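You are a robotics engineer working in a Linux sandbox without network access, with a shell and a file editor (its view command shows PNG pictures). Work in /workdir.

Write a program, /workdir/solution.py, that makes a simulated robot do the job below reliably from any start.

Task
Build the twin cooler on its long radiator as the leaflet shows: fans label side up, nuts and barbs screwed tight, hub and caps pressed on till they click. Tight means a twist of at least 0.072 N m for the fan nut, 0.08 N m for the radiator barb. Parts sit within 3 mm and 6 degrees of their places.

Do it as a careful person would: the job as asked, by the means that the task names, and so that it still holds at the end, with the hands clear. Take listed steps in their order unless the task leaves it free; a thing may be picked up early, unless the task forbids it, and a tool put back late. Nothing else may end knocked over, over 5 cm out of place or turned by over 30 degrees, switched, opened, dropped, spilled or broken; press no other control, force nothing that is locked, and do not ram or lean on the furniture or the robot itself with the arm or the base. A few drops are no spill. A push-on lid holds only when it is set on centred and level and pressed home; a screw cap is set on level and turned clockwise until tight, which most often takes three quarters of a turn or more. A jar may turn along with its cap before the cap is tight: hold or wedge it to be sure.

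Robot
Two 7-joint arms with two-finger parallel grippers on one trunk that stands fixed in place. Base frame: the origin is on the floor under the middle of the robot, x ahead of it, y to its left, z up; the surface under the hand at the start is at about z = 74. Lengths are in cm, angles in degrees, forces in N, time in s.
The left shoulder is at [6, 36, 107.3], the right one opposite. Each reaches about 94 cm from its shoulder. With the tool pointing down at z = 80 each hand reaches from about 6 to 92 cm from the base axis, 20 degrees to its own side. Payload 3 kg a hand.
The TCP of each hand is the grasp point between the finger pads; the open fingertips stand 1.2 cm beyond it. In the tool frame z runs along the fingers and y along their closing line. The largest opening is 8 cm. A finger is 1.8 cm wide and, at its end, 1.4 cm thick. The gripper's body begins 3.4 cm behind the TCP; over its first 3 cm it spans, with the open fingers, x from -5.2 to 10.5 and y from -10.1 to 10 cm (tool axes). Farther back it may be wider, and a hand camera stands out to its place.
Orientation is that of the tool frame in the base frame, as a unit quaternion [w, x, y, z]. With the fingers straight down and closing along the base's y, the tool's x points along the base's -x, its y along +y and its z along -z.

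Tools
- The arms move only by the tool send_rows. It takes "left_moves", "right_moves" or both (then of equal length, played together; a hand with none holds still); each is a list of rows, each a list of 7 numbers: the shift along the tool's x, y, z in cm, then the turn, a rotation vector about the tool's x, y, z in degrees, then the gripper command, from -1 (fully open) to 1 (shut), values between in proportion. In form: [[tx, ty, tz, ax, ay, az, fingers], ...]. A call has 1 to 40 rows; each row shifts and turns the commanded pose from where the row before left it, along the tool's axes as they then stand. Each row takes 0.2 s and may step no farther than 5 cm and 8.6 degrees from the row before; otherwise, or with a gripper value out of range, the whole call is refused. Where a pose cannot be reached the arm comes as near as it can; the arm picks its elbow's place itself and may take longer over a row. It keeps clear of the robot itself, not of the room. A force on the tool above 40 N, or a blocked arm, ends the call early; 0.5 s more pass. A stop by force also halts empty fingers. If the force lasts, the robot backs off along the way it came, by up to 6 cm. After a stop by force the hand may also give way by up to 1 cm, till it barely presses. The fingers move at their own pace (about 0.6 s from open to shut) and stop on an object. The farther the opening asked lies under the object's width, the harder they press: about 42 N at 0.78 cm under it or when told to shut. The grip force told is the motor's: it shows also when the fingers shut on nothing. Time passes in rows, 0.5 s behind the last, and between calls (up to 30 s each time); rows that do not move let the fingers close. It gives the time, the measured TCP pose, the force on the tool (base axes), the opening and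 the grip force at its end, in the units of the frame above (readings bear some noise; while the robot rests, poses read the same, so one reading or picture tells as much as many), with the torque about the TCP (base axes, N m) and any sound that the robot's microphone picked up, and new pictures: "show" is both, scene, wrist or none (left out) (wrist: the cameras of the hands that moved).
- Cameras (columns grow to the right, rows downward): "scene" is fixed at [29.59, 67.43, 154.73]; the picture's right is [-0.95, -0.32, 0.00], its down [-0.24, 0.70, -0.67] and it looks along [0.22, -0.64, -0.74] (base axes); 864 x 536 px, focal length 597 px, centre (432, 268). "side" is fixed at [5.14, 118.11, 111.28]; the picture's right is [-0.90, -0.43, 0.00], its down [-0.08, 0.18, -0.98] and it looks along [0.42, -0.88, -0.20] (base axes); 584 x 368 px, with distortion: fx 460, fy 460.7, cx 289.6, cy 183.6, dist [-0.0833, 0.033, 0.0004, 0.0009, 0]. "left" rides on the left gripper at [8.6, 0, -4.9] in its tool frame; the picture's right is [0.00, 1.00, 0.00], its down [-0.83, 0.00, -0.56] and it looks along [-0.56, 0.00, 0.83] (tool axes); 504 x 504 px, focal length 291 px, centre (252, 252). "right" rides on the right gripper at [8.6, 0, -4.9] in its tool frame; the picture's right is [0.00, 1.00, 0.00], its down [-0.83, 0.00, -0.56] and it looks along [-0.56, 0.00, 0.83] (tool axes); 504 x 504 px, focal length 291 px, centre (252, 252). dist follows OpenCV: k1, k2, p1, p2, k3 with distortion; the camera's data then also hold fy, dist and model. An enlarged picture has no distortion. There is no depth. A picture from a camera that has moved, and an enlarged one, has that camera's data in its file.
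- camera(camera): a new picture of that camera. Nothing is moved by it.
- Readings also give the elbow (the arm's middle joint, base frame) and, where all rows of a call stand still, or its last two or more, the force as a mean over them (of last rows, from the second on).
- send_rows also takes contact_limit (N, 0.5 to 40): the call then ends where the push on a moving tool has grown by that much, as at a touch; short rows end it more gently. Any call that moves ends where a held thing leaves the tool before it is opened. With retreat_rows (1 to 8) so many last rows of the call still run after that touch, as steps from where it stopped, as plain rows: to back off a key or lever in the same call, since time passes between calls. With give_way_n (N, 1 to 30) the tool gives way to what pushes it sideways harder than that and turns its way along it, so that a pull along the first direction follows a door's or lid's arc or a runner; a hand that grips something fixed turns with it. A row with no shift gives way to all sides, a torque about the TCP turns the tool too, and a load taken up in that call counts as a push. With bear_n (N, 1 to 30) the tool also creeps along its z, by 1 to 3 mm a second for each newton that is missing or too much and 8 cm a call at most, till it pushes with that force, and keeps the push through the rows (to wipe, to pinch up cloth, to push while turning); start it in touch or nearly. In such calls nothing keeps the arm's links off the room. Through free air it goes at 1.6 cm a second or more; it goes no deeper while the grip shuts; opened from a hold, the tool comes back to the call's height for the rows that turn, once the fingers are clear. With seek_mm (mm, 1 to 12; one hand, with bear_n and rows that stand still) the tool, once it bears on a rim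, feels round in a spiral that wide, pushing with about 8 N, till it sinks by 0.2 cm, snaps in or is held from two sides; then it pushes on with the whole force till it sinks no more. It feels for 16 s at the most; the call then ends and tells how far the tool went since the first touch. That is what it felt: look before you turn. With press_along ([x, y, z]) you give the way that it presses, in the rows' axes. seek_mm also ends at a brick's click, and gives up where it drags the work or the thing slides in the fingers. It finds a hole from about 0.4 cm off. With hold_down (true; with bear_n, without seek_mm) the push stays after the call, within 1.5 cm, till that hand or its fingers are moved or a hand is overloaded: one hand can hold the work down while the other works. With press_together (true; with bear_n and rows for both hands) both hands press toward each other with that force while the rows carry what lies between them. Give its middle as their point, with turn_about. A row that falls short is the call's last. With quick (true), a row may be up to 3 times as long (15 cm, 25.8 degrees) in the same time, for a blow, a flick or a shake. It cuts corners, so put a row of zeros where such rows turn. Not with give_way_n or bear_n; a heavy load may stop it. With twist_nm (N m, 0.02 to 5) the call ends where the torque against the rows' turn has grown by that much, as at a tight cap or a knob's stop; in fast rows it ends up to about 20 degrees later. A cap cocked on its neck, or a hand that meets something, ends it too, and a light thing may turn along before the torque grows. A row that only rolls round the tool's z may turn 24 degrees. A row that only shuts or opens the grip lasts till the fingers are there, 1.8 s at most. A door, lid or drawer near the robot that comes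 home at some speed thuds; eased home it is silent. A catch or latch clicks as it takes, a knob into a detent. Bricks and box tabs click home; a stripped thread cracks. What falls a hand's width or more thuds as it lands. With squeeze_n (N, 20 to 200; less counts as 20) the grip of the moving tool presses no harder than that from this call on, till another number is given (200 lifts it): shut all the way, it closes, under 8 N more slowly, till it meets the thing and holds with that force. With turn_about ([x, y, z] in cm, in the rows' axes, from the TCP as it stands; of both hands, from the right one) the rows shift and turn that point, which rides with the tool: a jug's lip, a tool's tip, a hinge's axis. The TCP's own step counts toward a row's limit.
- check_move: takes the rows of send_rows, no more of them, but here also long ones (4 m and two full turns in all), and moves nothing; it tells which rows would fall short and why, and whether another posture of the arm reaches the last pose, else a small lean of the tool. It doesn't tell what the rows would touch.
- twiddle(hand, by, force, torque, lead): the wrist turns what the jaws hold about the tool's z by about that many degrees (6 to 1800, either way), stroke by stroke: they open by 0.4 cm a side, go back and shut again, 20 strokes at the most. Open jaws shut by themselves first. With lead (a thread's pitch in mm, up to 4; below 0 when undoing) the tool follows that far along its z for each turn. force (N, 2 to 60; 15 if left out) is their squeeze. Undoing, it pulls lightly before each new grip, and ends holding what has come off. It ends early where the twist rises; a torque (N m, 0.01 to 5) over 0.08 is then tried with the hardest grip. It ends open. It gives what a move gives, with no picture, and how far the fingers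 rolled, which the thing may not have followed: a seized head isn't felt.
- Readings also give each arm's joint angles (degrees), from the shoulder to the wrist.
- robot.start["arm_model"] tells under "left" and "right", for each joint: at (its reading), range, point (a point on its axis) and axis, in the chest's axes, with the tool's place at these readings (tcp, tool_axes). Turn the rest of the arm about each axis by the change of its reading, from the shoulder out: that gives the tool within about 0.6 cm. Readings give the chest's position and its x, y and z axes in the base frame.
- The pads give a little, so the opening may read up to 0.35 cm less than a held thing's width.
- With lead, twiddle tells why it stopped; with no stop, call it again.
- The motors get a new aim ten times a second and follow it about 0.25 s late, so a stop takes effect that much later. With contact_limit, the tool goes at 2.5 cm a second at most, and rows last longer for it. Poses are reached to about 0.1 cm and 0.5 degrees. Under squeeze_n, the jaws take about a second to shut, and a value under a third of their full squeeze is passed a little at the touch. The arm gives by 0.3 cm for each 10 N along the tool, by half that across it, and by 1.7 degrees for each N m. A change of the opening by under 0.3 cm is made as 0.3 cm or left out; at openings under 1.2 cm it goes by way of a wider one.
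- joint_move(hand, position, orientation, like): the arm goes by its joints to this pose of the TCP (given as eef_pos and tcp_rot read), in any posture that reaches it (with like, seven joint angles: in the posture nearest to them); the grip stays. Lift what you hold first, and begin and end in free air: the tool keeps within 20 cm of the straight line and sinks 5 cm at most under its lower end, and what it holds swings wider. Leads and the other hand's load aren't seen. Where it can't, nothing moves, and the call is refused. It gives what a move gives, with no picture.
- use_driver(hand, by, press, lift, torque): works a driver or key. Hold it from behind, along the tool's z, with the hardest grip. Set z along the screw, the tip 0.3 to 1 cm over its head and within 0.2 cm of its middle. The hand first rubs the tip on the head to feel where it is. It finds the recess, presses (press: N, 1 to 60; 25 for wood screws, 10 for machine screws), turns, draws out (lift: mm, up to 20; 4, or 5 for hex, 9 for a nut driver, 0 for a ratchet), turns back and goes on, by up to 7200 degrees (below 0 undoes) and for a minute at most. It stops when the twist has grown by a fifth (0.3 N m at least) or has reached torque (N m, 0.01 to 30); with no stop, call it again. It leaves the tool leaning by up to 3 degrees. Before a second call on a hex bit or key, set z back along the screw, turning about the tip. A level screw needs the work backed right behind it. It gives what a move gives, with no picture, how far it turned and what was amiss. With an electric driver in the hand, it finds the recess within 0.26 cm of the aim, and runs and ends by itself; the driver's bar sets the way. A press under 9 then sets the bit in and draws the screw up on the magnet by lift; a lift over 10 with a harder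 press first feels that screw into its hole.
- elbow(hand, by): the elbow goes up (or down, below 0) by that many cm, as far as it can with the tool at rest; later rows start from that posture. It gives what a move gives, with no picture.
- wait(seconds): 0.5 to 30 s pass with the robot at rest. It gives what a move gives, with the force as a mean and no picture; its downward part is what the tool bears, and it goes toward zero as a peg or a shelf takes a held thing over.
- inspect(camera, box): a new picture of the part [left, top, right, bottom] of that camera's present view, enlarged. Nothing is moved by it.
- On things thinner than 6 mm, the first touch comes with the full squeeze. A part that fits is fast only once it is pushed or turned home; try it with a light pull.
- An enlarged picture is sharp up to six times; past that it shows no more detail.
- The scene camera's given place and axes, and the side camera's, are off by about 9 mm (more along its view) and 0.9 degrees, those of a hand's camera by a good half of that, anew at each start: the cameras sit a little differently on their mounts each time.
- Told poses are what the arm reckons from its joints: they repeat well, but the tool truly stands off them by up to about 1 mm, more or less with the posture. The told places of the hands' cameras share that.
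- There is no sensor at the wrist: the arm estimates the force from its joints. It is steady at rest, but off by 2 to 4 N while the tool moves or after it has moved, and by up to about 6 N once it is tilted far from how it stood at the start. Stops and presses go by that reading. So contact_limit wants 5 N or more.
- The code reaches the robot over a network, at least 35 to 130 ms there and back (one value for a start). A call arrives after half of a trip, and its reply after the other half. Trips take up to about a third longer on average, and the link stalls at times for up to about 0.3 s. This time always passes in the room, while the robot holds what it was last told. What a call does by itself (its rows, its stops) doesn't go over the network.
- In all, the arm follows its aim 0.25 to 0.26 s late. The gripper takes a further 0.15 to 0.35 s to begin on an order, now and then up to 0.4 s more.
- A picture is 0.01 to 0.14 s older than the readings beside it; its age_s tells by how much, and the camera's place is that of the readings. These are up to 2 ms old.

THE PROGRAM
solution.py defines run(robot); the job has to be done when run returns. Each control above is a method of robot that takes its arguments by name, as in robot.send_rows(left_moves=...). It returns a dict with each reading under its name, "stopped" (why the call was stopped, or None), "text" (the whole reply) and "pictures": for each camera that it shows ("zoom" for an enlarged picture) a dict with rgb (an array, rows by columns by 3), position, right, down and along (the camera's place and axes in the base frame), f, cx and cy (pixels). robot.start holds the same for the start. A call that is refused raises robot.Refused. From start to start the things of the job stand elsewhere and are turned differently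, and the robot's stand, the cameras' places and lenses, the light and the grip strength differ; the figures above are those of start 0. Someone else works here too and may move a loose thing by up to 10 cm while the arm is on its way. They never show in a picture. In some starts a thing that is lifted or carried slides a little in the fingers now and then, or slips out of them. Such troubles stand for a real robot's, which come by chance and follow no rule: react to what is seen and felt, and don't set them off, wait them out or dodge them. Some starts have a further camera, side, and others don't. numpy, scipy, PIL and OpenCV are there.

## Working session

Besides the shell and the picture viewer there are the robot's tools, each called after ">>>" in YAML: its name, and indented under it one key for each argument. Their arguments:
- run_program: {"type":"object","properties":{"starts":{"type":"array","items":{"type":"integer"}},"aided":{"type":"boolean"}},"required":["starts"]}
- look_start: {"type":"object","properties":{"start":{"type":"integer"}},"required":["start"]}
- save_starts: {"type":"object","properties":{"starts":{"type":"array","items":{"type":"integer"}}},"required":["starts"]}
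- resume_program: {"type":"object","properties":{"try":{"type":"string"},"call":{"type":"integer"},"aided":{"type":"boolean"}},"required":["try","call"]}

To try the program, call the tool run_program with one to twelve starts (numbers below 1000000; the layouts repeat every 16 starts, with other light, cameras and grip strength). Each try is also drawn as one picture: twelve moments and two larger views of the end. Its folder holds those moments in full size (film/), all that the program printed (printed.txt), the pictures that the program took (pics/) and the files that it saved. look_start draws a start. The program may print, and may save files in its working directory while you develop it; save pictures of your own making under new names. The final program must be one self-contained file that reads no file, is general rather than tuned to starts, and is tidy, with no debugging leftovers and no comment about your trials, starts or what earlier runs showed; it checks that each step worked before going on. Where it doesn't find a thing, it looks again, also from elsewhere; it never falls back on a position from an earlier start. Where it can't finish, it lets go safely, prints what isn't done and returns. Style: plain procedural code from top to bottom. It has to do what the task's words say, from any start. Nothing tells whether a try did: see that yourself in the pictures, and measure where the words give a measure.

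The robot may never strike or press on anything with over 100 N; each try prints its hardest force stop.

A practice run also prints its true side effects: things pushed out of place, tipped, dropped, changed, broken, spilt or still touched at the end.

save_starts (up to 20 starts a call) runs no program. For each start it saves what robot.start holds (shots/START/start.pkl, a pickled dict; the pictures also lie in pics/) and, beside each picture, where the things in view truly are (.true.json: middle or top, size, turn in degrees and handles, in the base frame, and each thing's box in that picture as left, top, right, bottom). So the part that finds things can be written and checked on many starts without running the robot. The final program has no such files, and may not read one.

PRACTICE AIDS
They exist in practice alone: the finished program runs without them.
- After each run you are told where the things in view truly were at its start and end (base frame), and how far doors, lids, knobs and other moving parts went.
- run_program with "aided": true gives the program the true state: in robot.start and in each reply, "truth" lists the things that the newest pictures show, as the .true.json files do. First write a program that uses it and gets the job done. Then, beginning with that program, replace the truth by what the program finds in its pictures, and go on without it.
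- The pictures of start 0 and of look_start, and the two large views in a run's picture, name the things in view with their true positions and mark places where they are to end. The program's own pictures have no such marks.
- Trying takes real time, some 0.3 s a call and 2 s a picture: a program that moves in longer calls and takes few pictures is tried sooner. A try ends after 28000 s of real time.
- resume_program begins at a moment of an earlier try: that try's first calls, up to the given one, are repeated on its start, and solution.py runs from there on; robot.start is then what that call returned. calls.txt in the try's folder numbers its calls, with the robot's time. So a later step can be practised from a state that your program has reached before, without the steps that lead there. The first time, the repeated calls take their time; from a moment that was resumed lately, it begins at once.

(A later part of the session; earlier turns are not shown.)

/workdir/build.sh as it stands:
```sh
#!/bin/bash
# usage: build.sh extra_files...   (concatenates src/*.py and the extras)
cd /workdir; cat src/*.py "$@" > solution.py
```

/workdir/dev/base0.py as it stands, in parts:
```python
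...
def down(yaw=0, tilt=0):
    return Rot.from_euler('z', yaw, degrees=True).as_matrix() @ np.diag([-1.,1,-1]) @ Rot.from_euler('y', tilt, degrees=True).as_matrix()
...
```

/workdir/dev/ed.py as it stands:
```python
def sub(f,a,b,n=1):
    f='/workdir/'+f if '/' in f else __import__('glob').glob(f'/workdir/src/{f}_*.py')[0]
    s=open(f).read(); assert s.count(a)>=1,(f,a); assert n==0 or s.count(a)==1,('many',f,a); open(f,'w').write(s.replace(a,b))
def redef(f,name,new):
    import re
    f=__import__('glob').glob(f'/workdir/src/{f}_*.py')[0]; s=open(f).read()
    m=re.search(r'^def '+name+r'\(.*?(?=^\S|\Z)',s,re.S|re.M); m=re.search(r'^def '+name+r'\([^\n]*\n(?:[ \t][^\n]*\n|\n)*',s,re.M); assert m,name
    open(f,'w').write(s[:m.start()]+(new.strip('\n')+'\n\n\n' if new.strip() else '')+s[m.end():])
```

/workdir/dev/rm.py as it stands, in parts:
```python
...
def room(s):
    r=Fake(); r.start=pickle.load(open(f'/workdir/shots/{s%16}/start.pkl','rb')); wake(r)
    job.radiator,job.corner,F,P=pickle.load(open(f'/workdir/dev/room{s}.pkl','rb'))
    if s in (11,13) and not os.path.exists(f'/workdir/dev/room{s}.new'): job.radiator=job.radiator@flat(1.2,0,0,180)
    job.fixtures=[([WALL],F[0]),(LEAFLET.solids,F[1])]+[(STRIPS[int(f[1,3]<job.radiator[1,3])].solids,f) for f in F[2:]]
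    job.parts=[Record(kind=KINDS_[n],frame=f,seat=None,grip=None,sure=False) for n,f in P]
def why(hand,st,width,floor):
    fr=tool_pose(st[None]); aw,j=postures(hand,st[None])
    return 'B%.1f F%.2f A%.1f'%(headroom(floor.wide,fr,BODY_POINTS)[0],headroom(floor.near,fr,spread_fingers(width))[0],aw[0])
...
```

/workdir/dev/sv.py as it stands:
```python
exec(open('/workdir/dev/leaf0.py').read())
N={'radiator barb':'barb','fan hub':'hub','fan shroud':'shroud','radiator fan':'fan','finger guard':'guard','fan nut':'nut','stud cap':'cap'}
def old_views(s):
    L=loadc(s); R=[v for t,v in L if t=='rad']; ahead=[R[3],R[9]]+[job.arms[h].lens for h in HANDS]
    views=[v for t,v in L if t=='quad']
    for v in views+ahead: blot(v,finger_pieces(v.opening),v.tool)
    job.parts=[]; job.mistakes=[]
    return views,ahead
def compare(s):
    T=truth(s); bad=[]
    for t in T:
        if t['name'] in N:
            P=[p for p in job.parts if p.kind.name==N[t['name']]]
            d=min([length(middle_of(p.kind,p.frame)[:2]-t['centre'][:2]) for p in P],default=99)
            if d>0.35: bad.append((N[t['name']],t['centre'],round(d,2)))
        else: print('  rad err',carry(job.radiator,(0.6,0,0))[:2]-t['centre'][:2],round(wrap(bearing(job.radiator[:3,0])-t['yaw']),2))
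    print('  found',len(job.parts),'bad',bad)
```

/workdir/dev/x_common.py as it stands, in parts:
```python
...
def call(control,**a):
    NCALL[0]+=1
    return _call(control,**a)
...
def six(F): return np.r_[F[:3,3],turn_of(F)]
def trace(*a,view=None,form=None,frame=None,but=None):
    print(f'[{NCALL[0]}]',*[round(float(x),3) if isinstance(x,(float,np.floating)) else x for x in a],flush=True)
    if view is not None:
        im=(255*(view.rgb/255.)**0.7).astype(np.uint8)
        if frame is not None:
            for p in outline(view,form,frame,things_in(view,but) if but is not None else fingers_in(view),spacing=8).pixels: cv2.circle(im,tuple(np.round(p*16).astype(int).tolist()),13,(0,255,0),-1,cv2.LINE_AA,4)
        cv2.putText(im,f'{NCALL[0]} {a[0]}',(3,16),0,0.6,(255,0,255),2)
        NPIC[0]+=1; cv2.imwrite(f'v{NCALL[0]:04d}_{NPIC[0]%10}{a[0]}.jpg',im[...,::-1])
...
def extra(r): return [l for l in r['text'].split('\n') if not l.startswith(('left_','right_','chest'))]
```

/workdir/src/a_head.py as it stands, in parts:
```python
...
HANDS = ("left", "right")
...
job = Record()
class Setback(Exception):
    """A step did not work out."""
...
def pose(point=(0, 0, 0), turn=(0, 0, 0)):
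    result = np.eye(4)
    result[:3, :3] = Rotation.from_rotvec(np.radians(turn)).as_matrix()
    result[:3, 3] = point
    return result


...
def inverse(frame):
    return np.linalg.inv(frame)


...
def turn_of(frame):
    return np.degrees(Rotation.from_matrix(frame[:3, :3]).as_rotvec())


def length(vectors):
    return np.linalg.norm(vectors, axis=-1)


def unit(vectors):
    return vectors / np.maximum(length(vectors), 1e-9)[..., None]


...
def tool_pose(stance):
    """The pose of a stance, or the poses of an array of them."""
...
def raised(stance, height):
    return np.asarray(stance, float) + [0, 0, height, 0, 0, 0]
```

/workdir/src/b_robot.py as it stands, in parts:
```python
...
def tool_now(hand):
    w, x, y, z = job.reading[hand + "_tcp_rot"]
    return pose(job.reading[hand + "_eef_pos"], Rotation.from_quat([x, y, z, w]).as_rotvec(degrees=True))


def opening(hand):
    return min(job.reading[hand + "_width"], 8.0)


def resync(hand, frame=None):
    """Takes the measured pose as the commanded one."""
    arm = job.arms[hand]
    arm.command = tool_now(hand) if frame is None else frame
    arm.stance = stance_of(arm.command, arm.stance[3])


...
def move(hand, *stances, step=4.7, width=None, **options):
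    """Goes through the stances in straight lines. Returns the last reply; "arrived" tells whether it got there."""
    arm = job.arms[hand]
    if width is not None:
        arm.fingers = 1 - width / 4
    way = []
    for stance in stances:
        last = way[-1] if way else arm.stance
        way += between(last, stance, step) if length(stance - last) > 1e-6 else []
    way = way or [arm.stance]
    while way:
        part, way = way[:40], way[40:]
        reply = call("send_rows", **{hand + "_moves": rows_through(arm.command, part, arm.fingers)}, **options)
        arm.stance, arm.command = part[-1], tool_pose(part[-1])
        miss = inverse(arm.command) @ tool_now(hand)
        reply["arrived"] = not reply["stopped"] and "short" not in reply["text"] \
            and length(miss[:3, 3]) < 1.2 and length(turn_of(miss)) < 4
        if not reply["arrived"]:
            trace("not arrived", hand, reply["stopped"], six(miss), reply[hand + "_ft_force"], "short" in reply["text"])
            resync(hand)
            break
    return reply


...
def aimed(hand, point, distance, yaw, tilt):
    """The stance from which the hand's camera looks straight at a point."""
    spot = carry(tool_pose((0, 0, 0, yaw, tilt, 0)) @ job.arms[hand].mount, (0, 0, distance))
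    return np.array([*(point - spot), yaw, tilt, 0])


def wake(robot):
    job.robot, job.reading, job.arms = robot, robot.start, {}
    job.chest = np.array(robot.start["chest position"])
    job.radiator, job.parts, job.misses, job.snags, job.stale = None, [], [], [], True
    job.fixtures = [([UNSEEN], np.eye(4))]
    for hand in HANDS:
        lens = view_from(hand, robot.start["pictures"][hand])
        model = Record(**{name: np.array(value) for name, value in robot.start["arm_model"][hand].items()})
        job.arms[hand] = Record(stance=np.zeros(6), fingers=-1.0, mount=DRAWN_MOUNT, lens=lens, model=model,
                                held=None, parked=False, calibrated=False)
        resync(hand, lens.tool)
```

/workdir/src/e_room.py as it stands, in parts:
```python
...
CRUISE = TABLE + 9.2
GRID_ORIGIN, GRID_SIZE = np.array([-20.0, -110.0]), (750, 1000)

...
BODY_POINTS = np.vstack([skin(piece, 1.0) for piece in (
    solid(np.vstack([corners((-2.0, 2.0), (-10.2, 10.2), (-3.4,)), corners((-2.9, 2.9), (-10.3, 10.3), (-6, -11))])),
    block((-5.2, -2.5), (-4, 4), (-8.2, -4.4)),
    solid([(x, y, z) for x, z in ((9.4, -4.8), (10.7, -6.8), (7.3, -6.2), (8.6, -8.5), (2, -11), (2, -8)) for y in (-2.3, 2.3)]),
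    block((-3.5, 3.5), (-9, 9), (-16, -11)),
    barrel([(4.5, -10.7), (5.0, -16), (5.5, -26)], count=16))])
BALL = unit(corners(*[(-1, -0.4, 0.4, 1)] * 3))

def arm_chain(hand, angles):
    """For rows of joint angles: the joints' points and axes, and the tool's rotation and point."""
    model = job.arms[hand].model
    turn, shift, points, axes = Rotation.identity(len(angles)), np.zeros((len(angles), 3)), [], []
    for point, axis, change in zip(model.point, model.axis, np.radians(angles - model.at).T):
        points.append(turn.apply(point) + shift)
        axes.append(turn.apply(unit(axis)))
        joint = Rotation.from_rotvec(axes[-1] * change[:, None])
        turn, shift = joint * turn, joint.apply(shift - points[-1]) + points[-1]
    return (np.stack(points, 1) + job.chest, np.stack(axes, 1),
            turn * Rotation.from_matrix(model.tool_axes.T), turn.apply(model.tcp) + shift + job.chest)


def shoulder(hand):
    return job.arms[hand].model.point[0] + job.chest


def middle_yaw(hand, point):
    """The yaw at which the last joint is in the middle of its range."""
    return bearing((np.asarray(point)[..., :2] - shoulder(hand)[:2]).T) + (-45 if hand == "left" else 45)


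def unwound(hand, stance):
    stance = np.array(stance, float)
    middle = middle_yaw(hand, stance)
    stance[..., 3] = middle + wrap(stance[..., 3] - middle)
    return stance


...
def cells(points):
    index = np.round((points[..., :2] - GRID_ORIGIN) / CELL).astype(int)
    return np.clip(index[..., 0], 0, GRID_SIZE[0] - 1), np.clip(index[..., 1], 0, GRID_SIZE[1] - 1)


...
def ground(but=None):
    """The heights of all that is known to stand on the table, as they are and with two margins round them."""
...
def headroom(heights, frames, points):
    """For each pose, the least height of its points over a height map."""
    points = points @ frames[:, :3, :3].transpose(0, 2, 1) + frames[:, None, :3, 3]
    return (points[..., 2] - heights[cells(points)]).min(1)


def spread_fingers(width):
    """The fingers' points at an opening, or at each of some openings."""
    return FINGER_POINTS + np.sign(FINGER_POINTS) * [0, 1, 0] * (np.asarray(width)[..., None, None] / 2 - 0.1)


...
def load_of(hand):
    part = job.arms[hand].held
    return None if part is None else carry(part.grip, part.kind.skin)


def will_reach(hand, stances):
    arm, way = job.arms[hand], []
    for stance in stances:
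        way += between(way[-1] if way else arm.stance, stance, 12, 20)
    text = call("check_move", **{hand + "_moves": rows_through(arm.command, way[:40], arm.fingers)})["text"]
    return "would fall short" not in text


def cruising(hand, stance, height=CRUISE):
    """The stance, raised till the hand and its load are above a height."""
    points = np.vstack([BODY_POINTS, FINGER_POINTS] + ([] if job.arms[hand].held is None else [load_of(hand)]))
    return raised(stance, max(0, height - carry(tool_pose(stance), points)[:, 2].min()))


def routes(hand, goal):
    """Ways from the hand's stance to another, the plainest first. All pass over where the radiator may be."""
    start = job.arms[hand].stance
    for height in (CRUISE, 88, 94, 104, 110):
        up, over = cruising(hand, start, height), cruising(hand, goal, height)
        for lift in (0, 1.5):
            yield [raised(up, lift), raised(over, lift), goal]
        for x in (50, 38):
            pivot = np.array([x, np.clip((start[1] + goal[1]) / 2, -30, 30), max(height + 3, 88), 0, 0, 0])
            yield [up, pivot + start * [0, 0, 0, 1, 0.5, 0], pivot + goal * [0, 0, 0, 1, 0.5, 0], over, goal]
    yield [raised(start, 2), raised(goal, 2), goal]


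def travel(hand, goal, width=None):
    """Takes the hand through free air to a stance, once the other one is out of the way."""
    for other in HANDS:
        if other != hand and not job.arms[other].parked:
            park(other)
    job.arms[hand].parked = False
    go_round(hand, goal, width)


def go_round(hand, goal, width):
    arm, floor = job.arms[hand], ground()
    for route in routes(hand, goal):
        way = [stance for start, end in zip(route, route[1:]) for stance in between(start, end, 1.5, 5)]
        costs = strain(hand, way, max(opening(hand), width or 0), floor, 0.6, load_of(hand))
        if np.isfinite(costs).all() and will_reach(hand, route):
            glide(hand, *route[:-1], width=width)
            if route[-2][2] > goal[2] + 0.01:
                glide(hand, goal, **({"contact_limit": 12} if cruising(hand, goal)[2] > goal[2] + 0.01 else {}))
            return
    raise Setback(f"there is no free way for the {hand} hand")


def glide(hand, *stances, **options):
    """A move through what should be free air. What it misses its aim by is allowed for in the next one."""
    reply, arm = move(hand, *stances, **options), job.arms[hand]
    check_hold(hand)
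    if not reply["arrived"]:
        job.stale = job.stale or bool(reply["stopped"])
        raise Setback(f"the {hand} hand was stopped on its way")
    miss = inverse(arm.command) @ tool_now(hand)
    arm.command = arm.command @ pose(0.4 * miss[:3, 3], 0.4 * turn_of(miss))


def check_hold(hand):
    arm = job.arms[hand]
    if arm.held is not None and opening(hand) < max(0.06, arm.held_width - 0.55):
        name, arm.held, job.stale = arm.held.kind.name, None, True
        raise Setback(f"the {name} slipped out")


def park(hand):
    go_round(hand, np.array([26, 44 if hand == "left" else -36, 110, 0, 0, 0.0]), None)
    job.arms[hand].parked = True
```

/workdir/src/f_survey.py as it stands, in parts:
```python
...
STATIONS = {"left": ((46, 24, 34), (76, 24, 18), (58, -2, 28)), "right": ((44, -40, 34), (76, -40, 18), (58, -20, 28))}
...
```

>>> run_program:
  starts: [6,1]

```text
start 6: the program ran to its end; ended at 51 s after 20 calls; force stops 0; side effects: none; picture: runs/017_start6/film.png
truly, at the start (base frame, cm): long radiator middle [52.0, -4.5, 77.7], turned -90.0 degrees; fan shroud middle [37.2, 4.0, 74.5], turned -93.0 degrees; radiator fan middle [51.3, 19.5, 75.2], turned -90.0 degrees; finger guard middle [32.0, 19.2, 74.7], turned -3.0 degrees; fan shroud middle [33.5, -12.6, 74.5], turned -131.0 degrees; radiator fan middle [48.1, -29.0, 75.2], turned -89.0 degrees; finger guard middle [32.3, -29.5, 74.7], turned -180.0 degrees; radiator barb middle [68.7, -36.2, 75.0], turned -11.0 degrees; radiator barb middle [62.4, -26.8, 75.0], turned 117.0 degrees; fan hub middle [62.2, 14.1, 74.8], turned -171.0 degrees; fan nut middle [29.3, 35.9, 74.8], turned -99.0 degrees; fan nut middle [33.9, 29.6, 74.8], turned 174.0 degrees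; fan nut middle [44.3, 42.7, 74.8], turned -57.0 degrees; fan nut middle [51.3, 38.9, 74.8], turned 59.0 degrees; stud cap middle [59.3, -48.4, 74.6], turned 81.0 degrees; stud cap middle [37.0, -48.0, 74.6], turned 13.0 degrees
truly, at the end (base frame, cm): long radiator middle [52.0, -4.5, 77.7], turned -90.0 degrees; fan shroud middle [37.2, 4.0, 74.5], turned -93.0 degrees; radiator fan middle [51.3, 19.5, 75.2], turned -90.0 degrees; finger guard middle [32.0, 19.2, 74.7], turned -3.0 degrees; fan shroud middle [33.5, -12.6, 74.5], turned -131.0 degrees; radiator fan middle [48.1, -29.0, 75.2], turned -89.0 degrees; finger guard middle [32.3, -29.5, 74.7], turned -180.0 degrees; radiator barb middle [68.7, -36.2, 75.0], turned -11.0 degrees; radiator barb middle [62.4, -26.8, 75.0], turned 117.0 degrees; fan hub middle [62.2, 14.1, 74.8], turned -171.0 degrees; fan nut middle [29.3, 35.9, 74.8], turned -99.0 degrees; fan nut middle [33.9, 29.6, 74.8], turned 174.0 degrees; fan nut middle [44.3, 42.7, 74.8], turned -57.0 degrees; fan nut middle [51.3, 38.9, 74.8], turned 59.0 degrees; stud cap middle [59.3, -48.4, 74.6], turned 81.0 degrees; stud cap middle [37.0, -48.0, 74.6], turned 13.0 degrees
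.9 -40.  108. ] J [-28.  22.  29.  88. -10. 100.   3.] E [ 24.4 -41.  133.9] F [-0.8, 0.7, 0.6]
66 13.0  [ 65.9 -40.  108. ] J [-24.  31.  28.  75. -13. 105.   4.] E [ 28.2 -41.4 130.7] F [0.3, 0.3, 1.6]
70 14.5  [ 69.9 -39.9 108. ] J [-18.  42.  26.  56. -16. 112.   4.] E [ 32.4 -40.7 125.9] F [0.0, 1.0, 1.7]
elbow 15.8  [ 69.9 -39.9 108. ] J [-10.  40.  13.  57.  -8. 111.   1.] E [ 32.4 -39.  126.3] F [0.9, 0.7, 0.6]
['time: 15.8', 'right hand out of reach, approached as far as the arm can: row 1']
go 18.4  [ 45.  -40.  107.9] J [-17.  -5.  12. 121.  -2.  98.  -5.] E [ 11.4 -35.8 139.5] F [0.2, 0.6, 1.6]
[50, 10, 95, 0, 0, 0] 21.5  [50.  10.  94.9] J [ 20.  26.  29. 106. -16.  53.  57.] E [ 23.6 -25.3 132.6] F [1.5, 0.4, 1.8]
[50, 10, 95, 150, 0, 0] 26.6  [49.9 10.1 94.8] J [ -2.  36.  55. 104. -35.  58. -82.] E [ 28.6 -29.8 130. ] F [1.6, 0.2, 0.6]
[14] not arrived right stopped in row 9 (right hand): the arm was blocked (forearm on something outside); the commanded pose is now the measured one [ -6.824 -11.499   0.13    0.008   0.472   0.018] [1.5, 0.2, 1.3] False
[50, -35, 95, 150, 0, 0] 29.8 stopped in row 9 (right hand): the arm was blocked [ 49.8 -21.6  94.9] J [ -87.   15.  104.  143.  -22.   43. -115.] E [ 14.4 -41.9 138.3] F [1.5, 0.2, 1.3]
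[50, -35, 95, -90, 0, 0] 36.5  [ 49.9 -35.   94.9] J [-135.   10.  135.  147.  -11.   41.  100.] E [ 10.2 -40.  139.4] F [1.7, 0.5, 0.3]
[50, 10, 95, -60, -30, 0] 39.1  [50.  10.  94.8] J [-84. -43. 127.  96.   6.  66. 106.] E [  9.7 -10.2 127. ] F [1.3, 0.5, 1.2]
[17] not arrived right stopped in row 9 (right hand): the arm was blocked (forearm on something outside); the commanded pose is now the measured one [ 0.34  14.42   0.23   2.304 -9.79  17.046] [1.8, 1.0, 0.8] False
[50, -35, 95, 0, 0, 0] 42.6 stopped in row 9 (right hand): the arm was blocked [ 49.7 -20.6  94.8] J [-90.  16. 109. 146. -38.  37.  66.] E [ 13.8 -42.1 138.4] F [1.8, 1.0, 0.8]
elbow 43.9  [ 49.6 -20.6  94.8] J [-98.  12. 117. 147. -31.  35.  61.] E [ 12.9 -39.8 139. ] F [0.3, 0.5, 1.9]
['time: 43.9', 'right hand out of reach, approached as far as the arm can: row 1', 'hardest press of base, trunk or arm so far: 59 N', 'stops so far: 2']
jm 47.9  [ 50. -35.  95.] J [ -6.  -7.   7. 147.   1.  40.   1.] E [ 10.1 -35.4 139.7] F [0.6, -0.1, 0.6]
jm 51.2  [50.  10.1 95. ] J [  43.   23.    3.  106.   -2.   51. -102.] E [ 20.  -22.1 133.3] F [1.4, -0.1, 1.8]
['time: 51.2', 'hardest press of base, trunk or arm so far: 59 N', 'stops so far: 2']

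start 1: the program ran to its end; ended at 49 s after 20 calls; force stops 0; side effects: none; picture: runs/017_start1/film.png
truly, at the start (base frame, cm): long radiator middle [65.4, -13.6, 77.7], turned -91.0 degrees; fan shroud middle [45.1, -7.0, 74.5], turned 93.0 degrees; radiator fan middle [66.2, 12.1, 75.2], turned -90.0 degrees; finger guard middle [50.0, 9.3, 74.7], turned -91.0 degrees; fan shroud middle [50.7, -21.5, 74.5], turned -83.0 degrees; radiator fan middle [64.9, -38.7, 75.2], turned -94.0 degrees; finger guard middle [49.8, -36.8, 74.7], turned -95.0 degrees; radiator barb middle [63.2, -58.0, 75.0], turned -82.0 degrees; radiator barb middle [54.0, -58.2, 75.0], turned -35.0 degrees; fan hub middle [88.1, 19.2, 74.8], turned 16.0 degrees; fan nut middle [65.0, 29.5, 74.8], turned -113.0 degrees; fan nut middle [41.3, 18.9, 74.8], turned -179.0 degrees; fan nut middle [47.7, 28.4, 74.8], turned -170.0 degrees; fan nut middle [75.3, 14.2, 74.8], turned 104.0 degrees; stud cap middle [39.9, -30.6, 74.6], turned 180.0 degrees; stud cap middle [54.8, -53.2, 74.6], turned 169.0 degrees
truly, at the end (base frame, cm): long radiator middle [65.4, -13.6, 77.7], turned -91.0 degrees; fan shroud middle [45.1, -7.0, 74.5], turned 93.0 degrees; radiator fan middle [66.2, 12.1, 75.2], turned -90.0 degrees; finger guard middle [50.0, 9.3, 74.7], turned -91.0 degrees; fan shroud middle [50.7, -21.5, 74.5], turned -83.0 degrees; radiator fan middle [64.9, -38.7, 75.2], turned -94.0 degrees; finger guard middle [49.8, -36.8, 74.7], turned -95.0 degrees; radiator barb middle [63.2, -58.0, 75.0], turned -82.0 degrees; radiator barb middle [54.0, -58.2, 75.0], turned -35.0 degrees; fan hub middle [88.1, 19.2, 74.8], turned 16.0 degrees; fan nut middle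 [65.0, 29.5, 74.8], turned -113.0 degrees; fan nut middle [41.3, 18.9, 74.8], turned -179.0 degrees; fan nut middle [47.7, 28.4, 74.8], turned -170.0 degrees; fan nut middle [75.3, 14.2, 74.8], turned 104.0 degrees; stud cap middle [74.3, -33.6, 74.6], turned 158.0 degrees
[-0.8, 1.7, 1.6]
['time: 6.2']
every row is in reach
54 8.0  [ 54. -40. 108.] J [-34.   6.  32. 108.  -4.  94.  -1.] E [ 17.1 -38.4 137.9] F [-1.0, 0.6, 0.3]
58 9.4  [ 58. -40. 108.] J [-32.  14.  32.  98.  -7.  97.   2.] E [ 20.7 -40.1 136.2] F [-2.3, 0.1, -0.3]
62 10.8  [ 62. -40. 108.] J [-29.  23.  31.  87. -10. 100.   4.] E [ 24.5 -41.3 133.7] F [-1.2, 1.4, -0.3]
66 12.1  [ 66.  -40.1 107.9] J [-24.  32.  30.  74. -13. 105.   5.] E [ 28.3 -41.7 130.4] F [-1.5, -0.1, -0.2]
70 13.5  [ 70.  -40.1 108. ] J [-18.  43.  28.  55. -16. 113.   5.] E [ 32.6 -40.9 125.6] F [-0.7, 0.1, 0.2]
elbow 14.6  [ 70.  -40.1 108. ] J [-11.  41.  14.  56.  -8. 112.   1.] E [ 32.5 -39.2 126.1] F [-0.4, 1.9, 1.6]
['time: 14.6', 'right hand out of reach, approached as far as the arm can: row 1']
go 16.6  [ 44.9 -40.  108. ] J [-18.  -6.  13. 121.  -2.  98.  -5.] E [ 11.3 -35.8 139.5] F [-1.2, 0.3, 1.2]
[50, 10, 95, 0, 0, 0] 19.5  [50.  10.1 95.2] J [ 18.  26.  32. 105. -17.  53.  57.] E [ 24.  -25.8 132.5] F [-0.8, 0.4, 1.1]
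[50, 10, 95, 150, 0, 0] 23.9  [50.1 10.  95.1] J [ -3.  37.  57. 104. -36.  59. -81.] E [ 29.  -30.3 129.8] F [1.5, 0.6, 0.3]
[50, -35, 95, 150, 0, 0] 26.4  [ 49.8 -35.   95. ] J [-104.   29.  104.  145.  -38.   49. -121.] E [ 10.6 -51.2 135.8] F [0.4, 1.2, 0.1]
[50, -35, 95, -90, 0, 0] 33.0  [ 49.8 -35.   95. ] J [-136.   10.  136.  147.  -10.   41.  100.] E [ 10.1 -40.  139.5] F [-0.1, 1.2, 0.8]
[50, 10, 95, -60, -30, 0] 35.9  [50.1 10.1 95.1] J [-84. -42. 128.  96.   5.  66. 107.] E [ 10.  -10.4 127.2] F [0.2, 0.5, 1.5]
[17] not arrived right stopped in row 10 (right hand): the arm was blocked; the commanded pose is now the measured one [ 0.43   2.6    0.16   0.573 -1.146  1.031] [-0.5, 0.0, 0.7] False
[50, -35, 95, 0, 0, 0] 40.3 stopped in row 10 (right hand): the arm was blocke [ 49.6 -32.4  94.8] J [-100.   31.  103.  146.  -42.   49.   36.] E [ 11.4 -51.7 135.4] F [-0.5, 0.0, 0.7]
elbow 41.6  [ 49.6 -32.4  94.8] J [-117.   15.  121.  148.  -21.   41.   21.] E [ 10.4 -42.9 138.9] F [-0.3, 0.0, -0.9]
['time: 41.6', 'right hand out of reach, approached as far as the arm can: row 1', 'hardest press of base, trunk or arm so far: 142 N', 'stops so far: 1']
jm 45.8  [ 50. -35.  95.] J [ -2.  -7.   4. 147.   1.  40.   1.] E [ 10.1 -35.6 139.7] F [-0.7, 0.9, 1.4]
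jm 49.0  [50. 10. 95.] J [  44.   23.    2.  106.   -1.   51. -103.] E [ 20.  -22.  133.3] F [0.5, -0.7, -0.3]
['time: 49.0', 'hardest press of base, trunk or arm so far: 142 N', 'stops so far: 1']
```

```bash
cd /workdir && python3 - <<'EOF'
exec(open('/workdir/dev/ed.py').read())
redef('e','arm_chain','''
def arm_chain(hand, angles):
    """For rows of joint angles: the joints' points and axes, and the tool's poses."""
    model = job.arms[hand].model
    turn, shift, points, axes = Rotation.identity(len(angles)), np.zeros((len(angles), 3)), [], []
    for point, axis, change in zip(model.point, model.axis, np.radians(angles - model.at).T):
        points.append(turn.apply(point) + shift)
        axes.append(turn.apply(unit(axis)))
        joint = Rotation.from_rotvec(axes[-1] * change[:, None])
        turn, shift = joint * turn, joint.apply(shift - points[-1]) + points[-1]
    tools = np.tile(np.eye(4), (len(angles), 1, 1))
    tools[:, :3, :3], tools[:, :3, 3] = turn.as_matrix() @ model.tool_axes.T, turn.apply(model.tcp) + shift + job.chest
    return np.stack(points, 1) + job.chest, np.stack(axes, 1), tools
''')
redef('e','postures','''
def elbow_limit():
    """The least y at which an elbow keeps off the wall."""
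    return -39.0 if job.corner is None else job.corner[1, 3] + 14.2


def postures(hand, stances):
    """How awkward some stances are (infinite if out of reach), and their joint angles.

    The elbow is straight up, or swung in as far as the wall needs."""
    model, side = job.arms[hand].model, -1 if hand == "left" else 1
    goals, swing = tool_pose(stances), middle_yaw(hand, stances) - 45 * side
    angles, cramped = np.tile([0.0, 10, 0, 110, 0, 60, 0], (len(stances), 1)), np.zeros(len(stances), bool)
    angles[:, 0], angles[:, 6] = side * swing, side * (swing - stances[:, 3])
    low, high = (model.range + [7, -7]).T
    low[2:4], high[2:4] = (-70, 42), (70, 171)
    for step in range(20):
        points, axes, tools = arm_chain(hand, angles)
        intrusion = elbow_limit() - points[:, 3, 1]
        cramped = intrusion > 0 if step == 10 else cramped
        if step > 10 and not cramped.any():
            break
        turns = Rotation.from_matrix(goals[:, :3, :3] @ tools[:, :3, :3].transpose(0, 2, 1)).as_rotvec()
        miss = np.column_stack([(goals - tools)[:, :3, 3] / 30, turns, np.where(cramped, intrusion / 10, -np.radians(angles[:, 2]))])
        swivel = np.where(cramped[:, None], np.cross(axes, points[:, 3, None] - points)[..., 1] * (np.arange(7) < 3) / 10, np.eye(7)[2])
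        rates = np.dstack([np.cross(axes, tools[:, None, :3, 3] - points) / 30, axes, swivel])
        change = np.linalg.solve(rates @ rates.transpose(0, 2, 1) + 0.003 * np.eye(7), rates @ miss[..., None])[..., 0]
        angles = np.clip(angles + np.clip(np.degrees(change), -30, 30), low, high)
    costs = np.maximum(0, 1 - np.minimum(angles - low, high - angles) / 25)[:, [1, 3, 4, 5, 6]].sum(1)
    costs += np.maximum(0, 1 - np.abs(angles[:, 5]) / 25) + np.abs(angles[:, [2, 4]]).sum(1) / 120
    return np.where(length(miss * [1, 1, 1, 1, 1, 1, 0.1]) < 0.004, costs, np.inf), angles
''')
redef('e','strain','''
def hand_clear(frames, width, floor, gap, load=None):
    """Which of some tool poses keep the hand off all things.

    gap: the least height of the fingers, and of the load (points in the tool frame), over what is under them."""
    widths, chosen = np.broadcast_to(width, len(frames)), np.arange(len(frames))
    tests = [lambda some: headroom(floor.wide, frames[some], BODY_POINTS[::16]) > 0.35,
             lambda some: headroom(floor.near, frames[some], spread_fingers(widths[some])) > gap,
             lambda some: headroom(floor.wide, frames[some], BODY_POINTS) > 0.35]
    if load is not None:
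        tests.append(lambda some: headroom(floor.wide, frames[some], load) > gap)
    for test in tests:
        chosen = np.concatenate([some[test(some)] for some in np.array_split(chosen, len(chosen) // 100 + 1)])
    return np.isin(np.arange(len(frames)), chosen)


def forearm_clear(hand, angles, floor):
    """Which of some postures keep the forearm, which bulges to its left at the wrist, off all things."""
    points, axes, _ = arm_chain(hand, angles)
    line = points[:, 4, None] + np.array([0, 0.25, 0.5, 1])[:, None] * (points[:, 3] - points[:, 4])[:, None]
    bulge = line[:, :2] + 6 * np.sign(job.arms[hand].model.axis[5, 1]) * axes[:, 5, None]
    rim = (np.hstack([line, bulge])[:, :, None] + 7 * BALL).reshape(len(angles), -1, 3)
    return (rim[..., 2] > floor.wide[cells(rim)]).all(1)


def strain(hand, stances, width, floor, gap=0.02):
    """How awkward each stance is; infinite where it is out of reach, by the other arm, or the arm would touch something."""
    stances = np.asarray(stances, float).reshape(-1, 6)
    frames, costs = tool_pose(stances), np.full(len(stances), np.inf)
    ends = frames[:, None, :3, 3] - np.array([0, 18])[:, None] * frames[:, None, :3, 2]
    across = length((ends - shoulder(other_hand(hand)))[..., :2]).min(1)
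    chosen = np.flatnonzero((length(stances[:, :3] - shoulder(hand)) < 100) & (across > 38))
    chosen = chosen[hand_clear(frames[chosen], np.broadcast_to(width, len(stances))[chosen], floor, gap)]
    if len(chosen):
        awkward, angles = postures(hand, stances[chosen])
        costs[chosen] = np.where(forearm_clear(hand, angles, floor), awkward + np.maximum(0, 48 - across[chosen]) / 8, np.inf)
    return costs
''')
redef('e','will_reach','')
redef('e','routes','''
def routes(hand, goal):
    """Lists of stances between which the arm may swing to get over a goal, the plainest first."""
    start = job.arms[hand].stance
    for heights in ((0.3, 2, 4, 7), (11, 17, 24, 29)):
        ends = [(cruising(hand, start, CRUISE + height), cruising(hand, goal, CRUISE + height)) for height in heights]
        yield from ([up, over] for up, over in ends)
        yield from ([up, raised((up + over) / 2, 2), over] for up, over in ends)
        for up, over in ends:
            for x in (50, 40):
                pivot = np.array([x, np.clip((start[1] + goal[1]) / 2, -25, 25), max(up[2], over[2], 92), 0, 0, 0])
                yield [up, pivot + start * [0, 0, 0, 1, 0.5, 0], pivot + goal * [0, 0, 0, 1, 0.5, 0], over]


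def swings_clear(hand, angles, width, floor):
    """Whether the arm, going evenly from posture to posture, keeps high over the table and off all things."""
    way = np.vstack([np.linspace(first, last, int(np.abs(last - first).max() / 2) + 2) for first, last in zip(angles, angles[1:])])
    points, _, tools = arm_chain(hand, way)
    lowest = (tools[:, 2, :3] @ outer_points(hand).T).min(1) + tools[:, 2, 3]
    return lowest.min() > CRUISE - 0.2 and points[:, 3, 1].min() > min(elbow_limit() - 1, points[0, 3, 1] - 0.2) \\
        and hand_clear(tools, width, floor, 0.6, load_of(hand)).all() and forearm_clear(hand, way, floor).all()


def swing(hand, stance, angles):
    """Moves the arm by its joints. Tells whether the robot took the call."""
    arm = job.arms[hand]
    x, y, z, w = Rotation.from_matrix(tool_pose(stance)[:3, :3]).as_quat().tolist()
    try:
        reply = call("joint_move", hand=hand, position=stance[:3].tolist(), orientation=[w, x, y, z], like=angles.tolist())
    except job.robot.Refused as refusal:
        trace("REFUSED", hand, stance, angles, str(refusal)[:200])
        return False
    arm.stance, arm.command = stance, tool_pose(stance)
    if np.abs(joints_now(hand) - angles).max() > 6:
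        trace("posture off", joints_now(hand) - angles, angles)
    arrive(hand, reply)
    settle(hand, reply)
    return True
''')
redef('e','travel','''
def travel(hand, goal, width=None):
    """Takes the hand through free air to a stance, once the other one is out of the way."""
    if not job.arms[other_hand(hand)].parked:
        park(other_hand(hand))
    job.arms[hand].parked = False
    go_round(hand, goal, width)
''')
redef('e','go_round','''
def go_round(hand, goal, width):
    """Rises straight up, swings over the goal, high enough for wherever the radiator may be, and sinks straight down."""
    arm, floor = job.arms[hand], ground()
    for route in routes(hand, goal):
        costs, angles = postures(hand, unwound(hand, route))
        rise = route[0][2] > arm.stance[2] + 0.01
        angles[0] = angles[0] if rise and np.isfinite(costs[0]) else joints_now(hand)
        if np.isfinite(costs[1 - rise:]).all() and swings_clear(hand, angles, max(opening(hand), width or 0), floor):
            if rise:
                glide(hand, route[0], width=width)
            if all(swing(hand, unwound(hand, stance), posture) for stance, posture in zip(route[1:], angles[1:])):
                break
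    else:
        raise Setback(f"there is no free way for the {hand} hand")
    goal, low = unwound(hand, goal), cruising(hand, goal)[2] > goal[2] + 0.01
    if arm.stance[2] > goal[2] + 0.01 or (width is not None and arm.fingers != 1 - width / 4):
        glide(hand, goal, width=width, **({"contact_limit": 12} if low else {}))
''')
redef('e','glide','''
def glide(hand, *stances, **options):
    """A move through what should be free air."""
    settle(hand, move(hand, *stances, **options))


def settle(hand, reply):
    """Checks a move through free air. What it missed its aim by is allowed for in the next one."""
    arm = job.arms[hand]
    check_hold(hand)
    if not reply["arrived"]:
        job.stale = job.stale or bool(reply["stopped"])
        raise Setback(f"the {hand} hand was stopped on its way")
    miss = inverse(arm.command) @ tool_now(hand)
    arm.command = arm.command @ pose(0.4 * miss[:3, 3], 0.4 * turn_of(miss))
''')
redef('e','cruising','''
def outer_points(hand):
    """Points on the hand and its load, in the tool frame."""
    return np.vstack([BODY_POINTS, *spread_fingers([0.2, 8])] + ([] if job.arms[hand].held is None else [load_of(hand)]))


def cruising(hand, stance, height=CRUISE):
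    """The stance, raised till the hand and its load are above a height."""
    return raised(stance, max(0, height - stance[2] - (outer_points(hand) @ tool_pose(stance)[2, :3]).min()))
''')
redef('e','park','''
def park(hand):
    go_round(hand, np.array(PARKING[hand], float), None)
    job.arms[hand].parked = True
''')
sub('e',"GRID_ORIGIN, GRID_SIZE =",'PARKING = {"left": (27, 48, 112, 30, 0, 0), "right": (29, -37, 112, 0, 0, 0)}\nGRID_ORIGIN, GRID_SIZE =')
sub('b','''        miss = inverse(arm.command) @ tool_now(hand)
        reply["arrived"] = not reply["stopped"] and "short" not in reply["text"] \\
            and length(miss[:3, 3]) < 1.2 and length(turn_of(miss)) < 4
        if not reply["arrived"]:
            trace("not arrived", hand, reply["stopped"], six(miss), reply[hand + "_ft_force"], "short" in reply["text"])
            resync(hand)
            break
    return reply
''','''        if not arrive(hand, reply):
            break
    return reply


def arrive(hand, reply):
    """Notes in a reply, as "arrived", whether the hand got where it was sent."""
    miss = inverse(job.arms[hand].command) @ tool_now(hand)
    reply["arrived"] = not reply["stopped"] and length(miss[:3, 3]) < 1.2 and length(turn_of(miss)) < 4
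    if not reply["arrived"]:
        if "as much as was asked" not in (reply["stopped"] or ""): trace("NOT ARRIVED", hand, six(miss), reply[hand + "_ft_force"], extra(reply))
        resync(hand)
    return reply["arrived"]
''')
sub('b','''Goes through the stances in straight lines. Returns the last reply; "arrived" tells whether it got there.''','Goes through the stances in straight lines. Returns the last reply.')
sub('b','''def opening(hand):''','''def other_hand(hand):
    return HANDS[hand == HANDS[0]]


def joints_now(hand):
    return np.array(job.reading[hand + "_joint angles"])


def opening(hand):''')
sub('b',"job.radiator, job.parts, job.misses, job.snags, job.stale = None, [], [], [], True","job.radiator, job.corner, job.parts, job.misses, job.snags, job.stale = None, None, [], [], [], True")
EOF
sed -i 's/aw,j=postures/aw,_=postures/' dev/rm.py
cat > /tmp/t2.py <<'EOF'
exec(open('/workdir/dev/rm.py').read())
room(2)
for h in HANDS:
    p,a,t=arm_chain(h,joints_now(h)[None]); print(p[0,3],job.reading[h+'_elbow'],six(inverse(tool_now(h))@t[0]),a[0,5])
    S=np.array([aimed(h,np.array([x,y,74]),42,0,t) for x,y,t in STATIONS[h]]+[[40,STATIONS[h][-1][1]+d,113,0,-6,0] for d in (10,-8)]+[PARKING[h]]+([[55,-48,76,-76,-10,0],[75,-45,76,0,20,0],[35,-45,76,-90,0,0]] if h=='right' else []))
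    c,q=postures(h,S); print(np.c_[c,q.round(),arm_chain(h,q)[0][:,3].round(1),strain(h,S,8,ground())])
for A,B in (([35,55,76,0,0,0],[75,55,76,0,0,0]),([50,55,76,0,-30,0],[70,55,76,0,45,0]),([45,55,76,0,40,0],[70,55,76,0,-20,0])):
    c,q=postures('left',np.array([A,B],float)); w=np.linspace(*q,9); T=arm_chain('left',w)[2]; print(c,T[:,2,3],(T[:,2,:3]@outer_points('left').T).min(1)+T[:,2,3])
EOF
python3 /tmp/t2.py
```

```text
[ 17.569  28.791 136.973] [17.51, 28.81, 137.01] [ 0.007  0.039  0.025 -0.002  0.033 -0.033] [ 0.575  0.818 -0.   ]
[[  0.056  12.      6.      0.    109.      7.     98.     11.     17.2    33.6   137.9     0.056]
 [  0.045  10.     35.      0.     66.      3.     97.      9.     30.4    31.9   128.7     0.045]
 [  0.342  31.     38.      0.     61.     14.    105.     32.     28.2    22.7   127.2     0.342]
 [  0.036  41.    -24.      0.    135.     -4.     64.     43.      2.2    39.3   139.6     0.036]
 [  0.045  55.      0.      0.    110.     -5.     66.     57.     10.8    29.2   138.9     0.879]
 [  0.523 -30.    -61.     -0.    159.      0.     82.      0.    -14.7    24.2   129.7     0.523]]
[-14.102 -36.45  133.044] [-14.11, -36.51, 133.0] [ 0.072  0.026  0.065 -0.012  0.11   0.051] [-0.032  0.999  0.   ]
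[[  0.02   -4.      1.      0.    116.     -2.     98.     -4.     14.6   -36.6   138.8     0.02 ]
 [  0.008  -3.     32.      0.     70.     -1.     96.     -3.     29.8   -37.3   129.7     0.008]
 [  0.056  14.     18.      0.     91.      7.     98.     14.     23.2   -31.6   134.7     0.056]
 [  0.058  32.    -26.      6.    138.     -1.     64.     38.      0.    -38.8   139.3     0.058]
 [  0.153  12.    -42.      2.    149.     -0.     67.     13.     -8.8   -38.8   136.3     0.153]
 [  0.565  -3.    -64.     -0.    160.      0.     84.     -3.    -18.8   -34.9   128.5     0.565]
 [  0.789  -3.     29.    -10.    136.    -20.     12.     83.     28.4   -38.8   130.9     0.789]
 [  0.337  -4.     65.     -5.     60.      3.     75.     -8.     37.9   -38.8   113.4       inf]
 [  2.188 -13.     16.      7.    166.     44.     -3.     39.     22.5   -38.8   135.4     2.188]]
[1.626 0.   ] [76.    75.483 75.118 74.906 74.844 74.928 75.154 75.514 76.   ] [74.78  74.263 73.898 73.686 73.624 73.708 73.933 74.294 74.78 ]
[1.571   inf] [76.    75.26  74.461 72.951 70.55  67.654 65.114 63.915 64.762] [74.568 72.419 70.403 67.987 64.097 60.716 57.845 57.947 60.011]
[0.123 0.93 ] [76.    74.782 73.985 73.585 73.545 73.819 74.357 75.102 76.   ] [74.583 72.988 71.95  71.448 71.441 71.869 72.486 73.419 74.597]
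```

```bash
cd /workdir && cat > dev/e1.py <<'EOF'
def run(robot):
    wake(robot); h='left'; job.fixtures=[]
    for clear in (2.0,0.6,0.2,-0.5,-1.5):
        S=np.array([[45,55,80,0,40,0],[70,55,80,0,-20,0]],float)
        for _ in range(3):
            c,q=postures(h,S); T=arm_chain(h,np.linspace(*q,30))[2]; S[:,2]+=74+clear-((T[:,2,:3]@outer_points(h).T).min(1)+T[:,2,3]).min()
        swing(h,raised(S[0],12),postures(h,raised(S[0],12)[None])[1][0]); glide(h,S[0]); t0=job.reading['time']
        try: print(clear,swing(h,S[1],q[1]),round(job.reading['time']-t0,1),joints_now(h)-q[1],extra(job.reading))
        except Setback as e: print(clear,e)
        move(h,raised(job.arms[h].stance,12))
EOF
./build.sh dev/x_common.py dev/e1.py
```

```text
(no output)
```

>>> run_program:
  starts: [2]

```text
start 2: the program ran to its end; ended at 32 s after 20 calls; force stops 2, the hardest at 40 N; side effects: none; picture: runs/018_start2/film.png
truly, at the start (base frame, cm): long radiator middle [49.5, -3.5, 77.7], turned -90.0 degrees; fan shroud middle [33.5, 2.7, 74.5], turned -119.0 degrees; radiator fan middle [52.1, 20.9, 75.2], turned 25.0 degrees; finger guard middle [34.7, 22.2, 74.7], turned -92.0 degrees; fan shroud middle [34.2, -23.7, 74.5], turned -90.0 degrees; radiator fan middle [67.7, -41.2, 75.2], turned 175.0 degrees; finger guard middle [49.0, -26.7, 74.7], turned -180.0 degrees; radiator barb middle [39.8, -34.8, 75.0], turned 170.0 degrees; radiator barb middle [53.9, -49.4, 75.0], turned -168.0 degrees; fan hub middle [50.1, 32.8, 75.2], turned -30.0 degrees; fan nut middle [43.6, 33.9, 75.2], turned 150.0 degrees; fan nut middle [28.9, 35.5, 74.8], turned 46.0 degrees; fan nut middle [63.0, 28.7, 74.8], turned 133.0 degrees; fan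 nut middle [68.3, 21.3, 74.8], turned -163.0 degrees; stud cap middle [34.7, -35.4, 74.6], turned 68.0 degrees; stud cap middle [60.0, -29.6, 74.6], turned -177.0 degrees
truly, at the end (base frame, cm): long radiator middle [49.5, -3.5, 77.7], turned -90.0 degrees; fan shroud middle [33.5, 2.7, 74.5], turned -119.0 degrees; radiator fan middle [52.1, 20.9, 75.2], turned 25.0 degrees; finger guard middle [34.7, 22.2, 74.7], turned -92.0 degrees; fan shroud middle [34.2, -23.7, 74.5], turned -90.0 degrees; radiator fan middle [67.7, -41.2, 75.2], turned 175.0 degrees; finger guard middle [49.0, -26.7, 74.7], turned -180.0 degrees; radiator barb middle [39.8, -34.8, 75.0], turned 170.0 degrees; radiator barb middle [53.9, -49.4, 75.0], turned -168.0 degrees; fan hub middle [50.1, 32.8, 75.2], turned -30.0 degrees; fan nut middle [43.6, 33.9, 75.2], turned 150.0 degrees; fan nut middle [28.9, 35.5, 74.8], turned 46.0 degrees; fan nut middle [63.0, 28.7, 74.8], turned 133.0 degrees; fan nut middle [68.3, 21.3, 74.8], turned -163.0 degrees; stud cap middle [34.7, -35.4, 74.6], turned 68.0 degrees; stud cap middle [60.0, -29.6, 74.6], turned -177.0 degrees
2.0 True 2.3 [-0.868 -0.053  0.8    0.215 -1.503 -0.419  1.02 ] ['time: 5.9']
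0.6 True 2.2 [-0.737  0.061  0.6   -0.017 -1.204 -0.153  0.719] ['time: 12.7']
0.2 True 2.1 [-0.816  0.015  0.7    0.053 -1.703  0.108  1.357] ['time: 19.4']
[15] posture off [ -4.358  -6.948  -0.4     7.049 -32.879  42.949  24.224] [-14.342  41.748   0.    110.251  29.679   9.851 -42.824]
[15] NOT ARRIVED left [17.239 -2.16  -4.066  6.116 44.244  0.832] [-0.4, 1.6, 1.5] ['time: 25.6', 'stops so far: 1, the hardest at 40 N', 'stopped (left hand): the force on the tool passed its limit at 40 N (the readings are from after the stop); the commanded pose is now the measured one']
-0.5 the left hand was stopped on its way
[19] posture off [ -5.064  -8.141  -0.9     8.51  -38.974  49.542  29.356] [-14.136  43.141   0.    109.49   31.274   9.258 -44.256]
[19] NOT ARRIVED left [20.182 -1.29  -6.037  4.095 51.917  0.001] [1.1, 2.2, 1.3] ['time: 30.6', 'stops so far: 2, the hardest at 40 N', 'stopped (left hand): the force on the tool passed its limit at 40 N (the readings are from after the stop); the commanded pose is now the measured one']
-1.5 the left hand was stopped on its way
```

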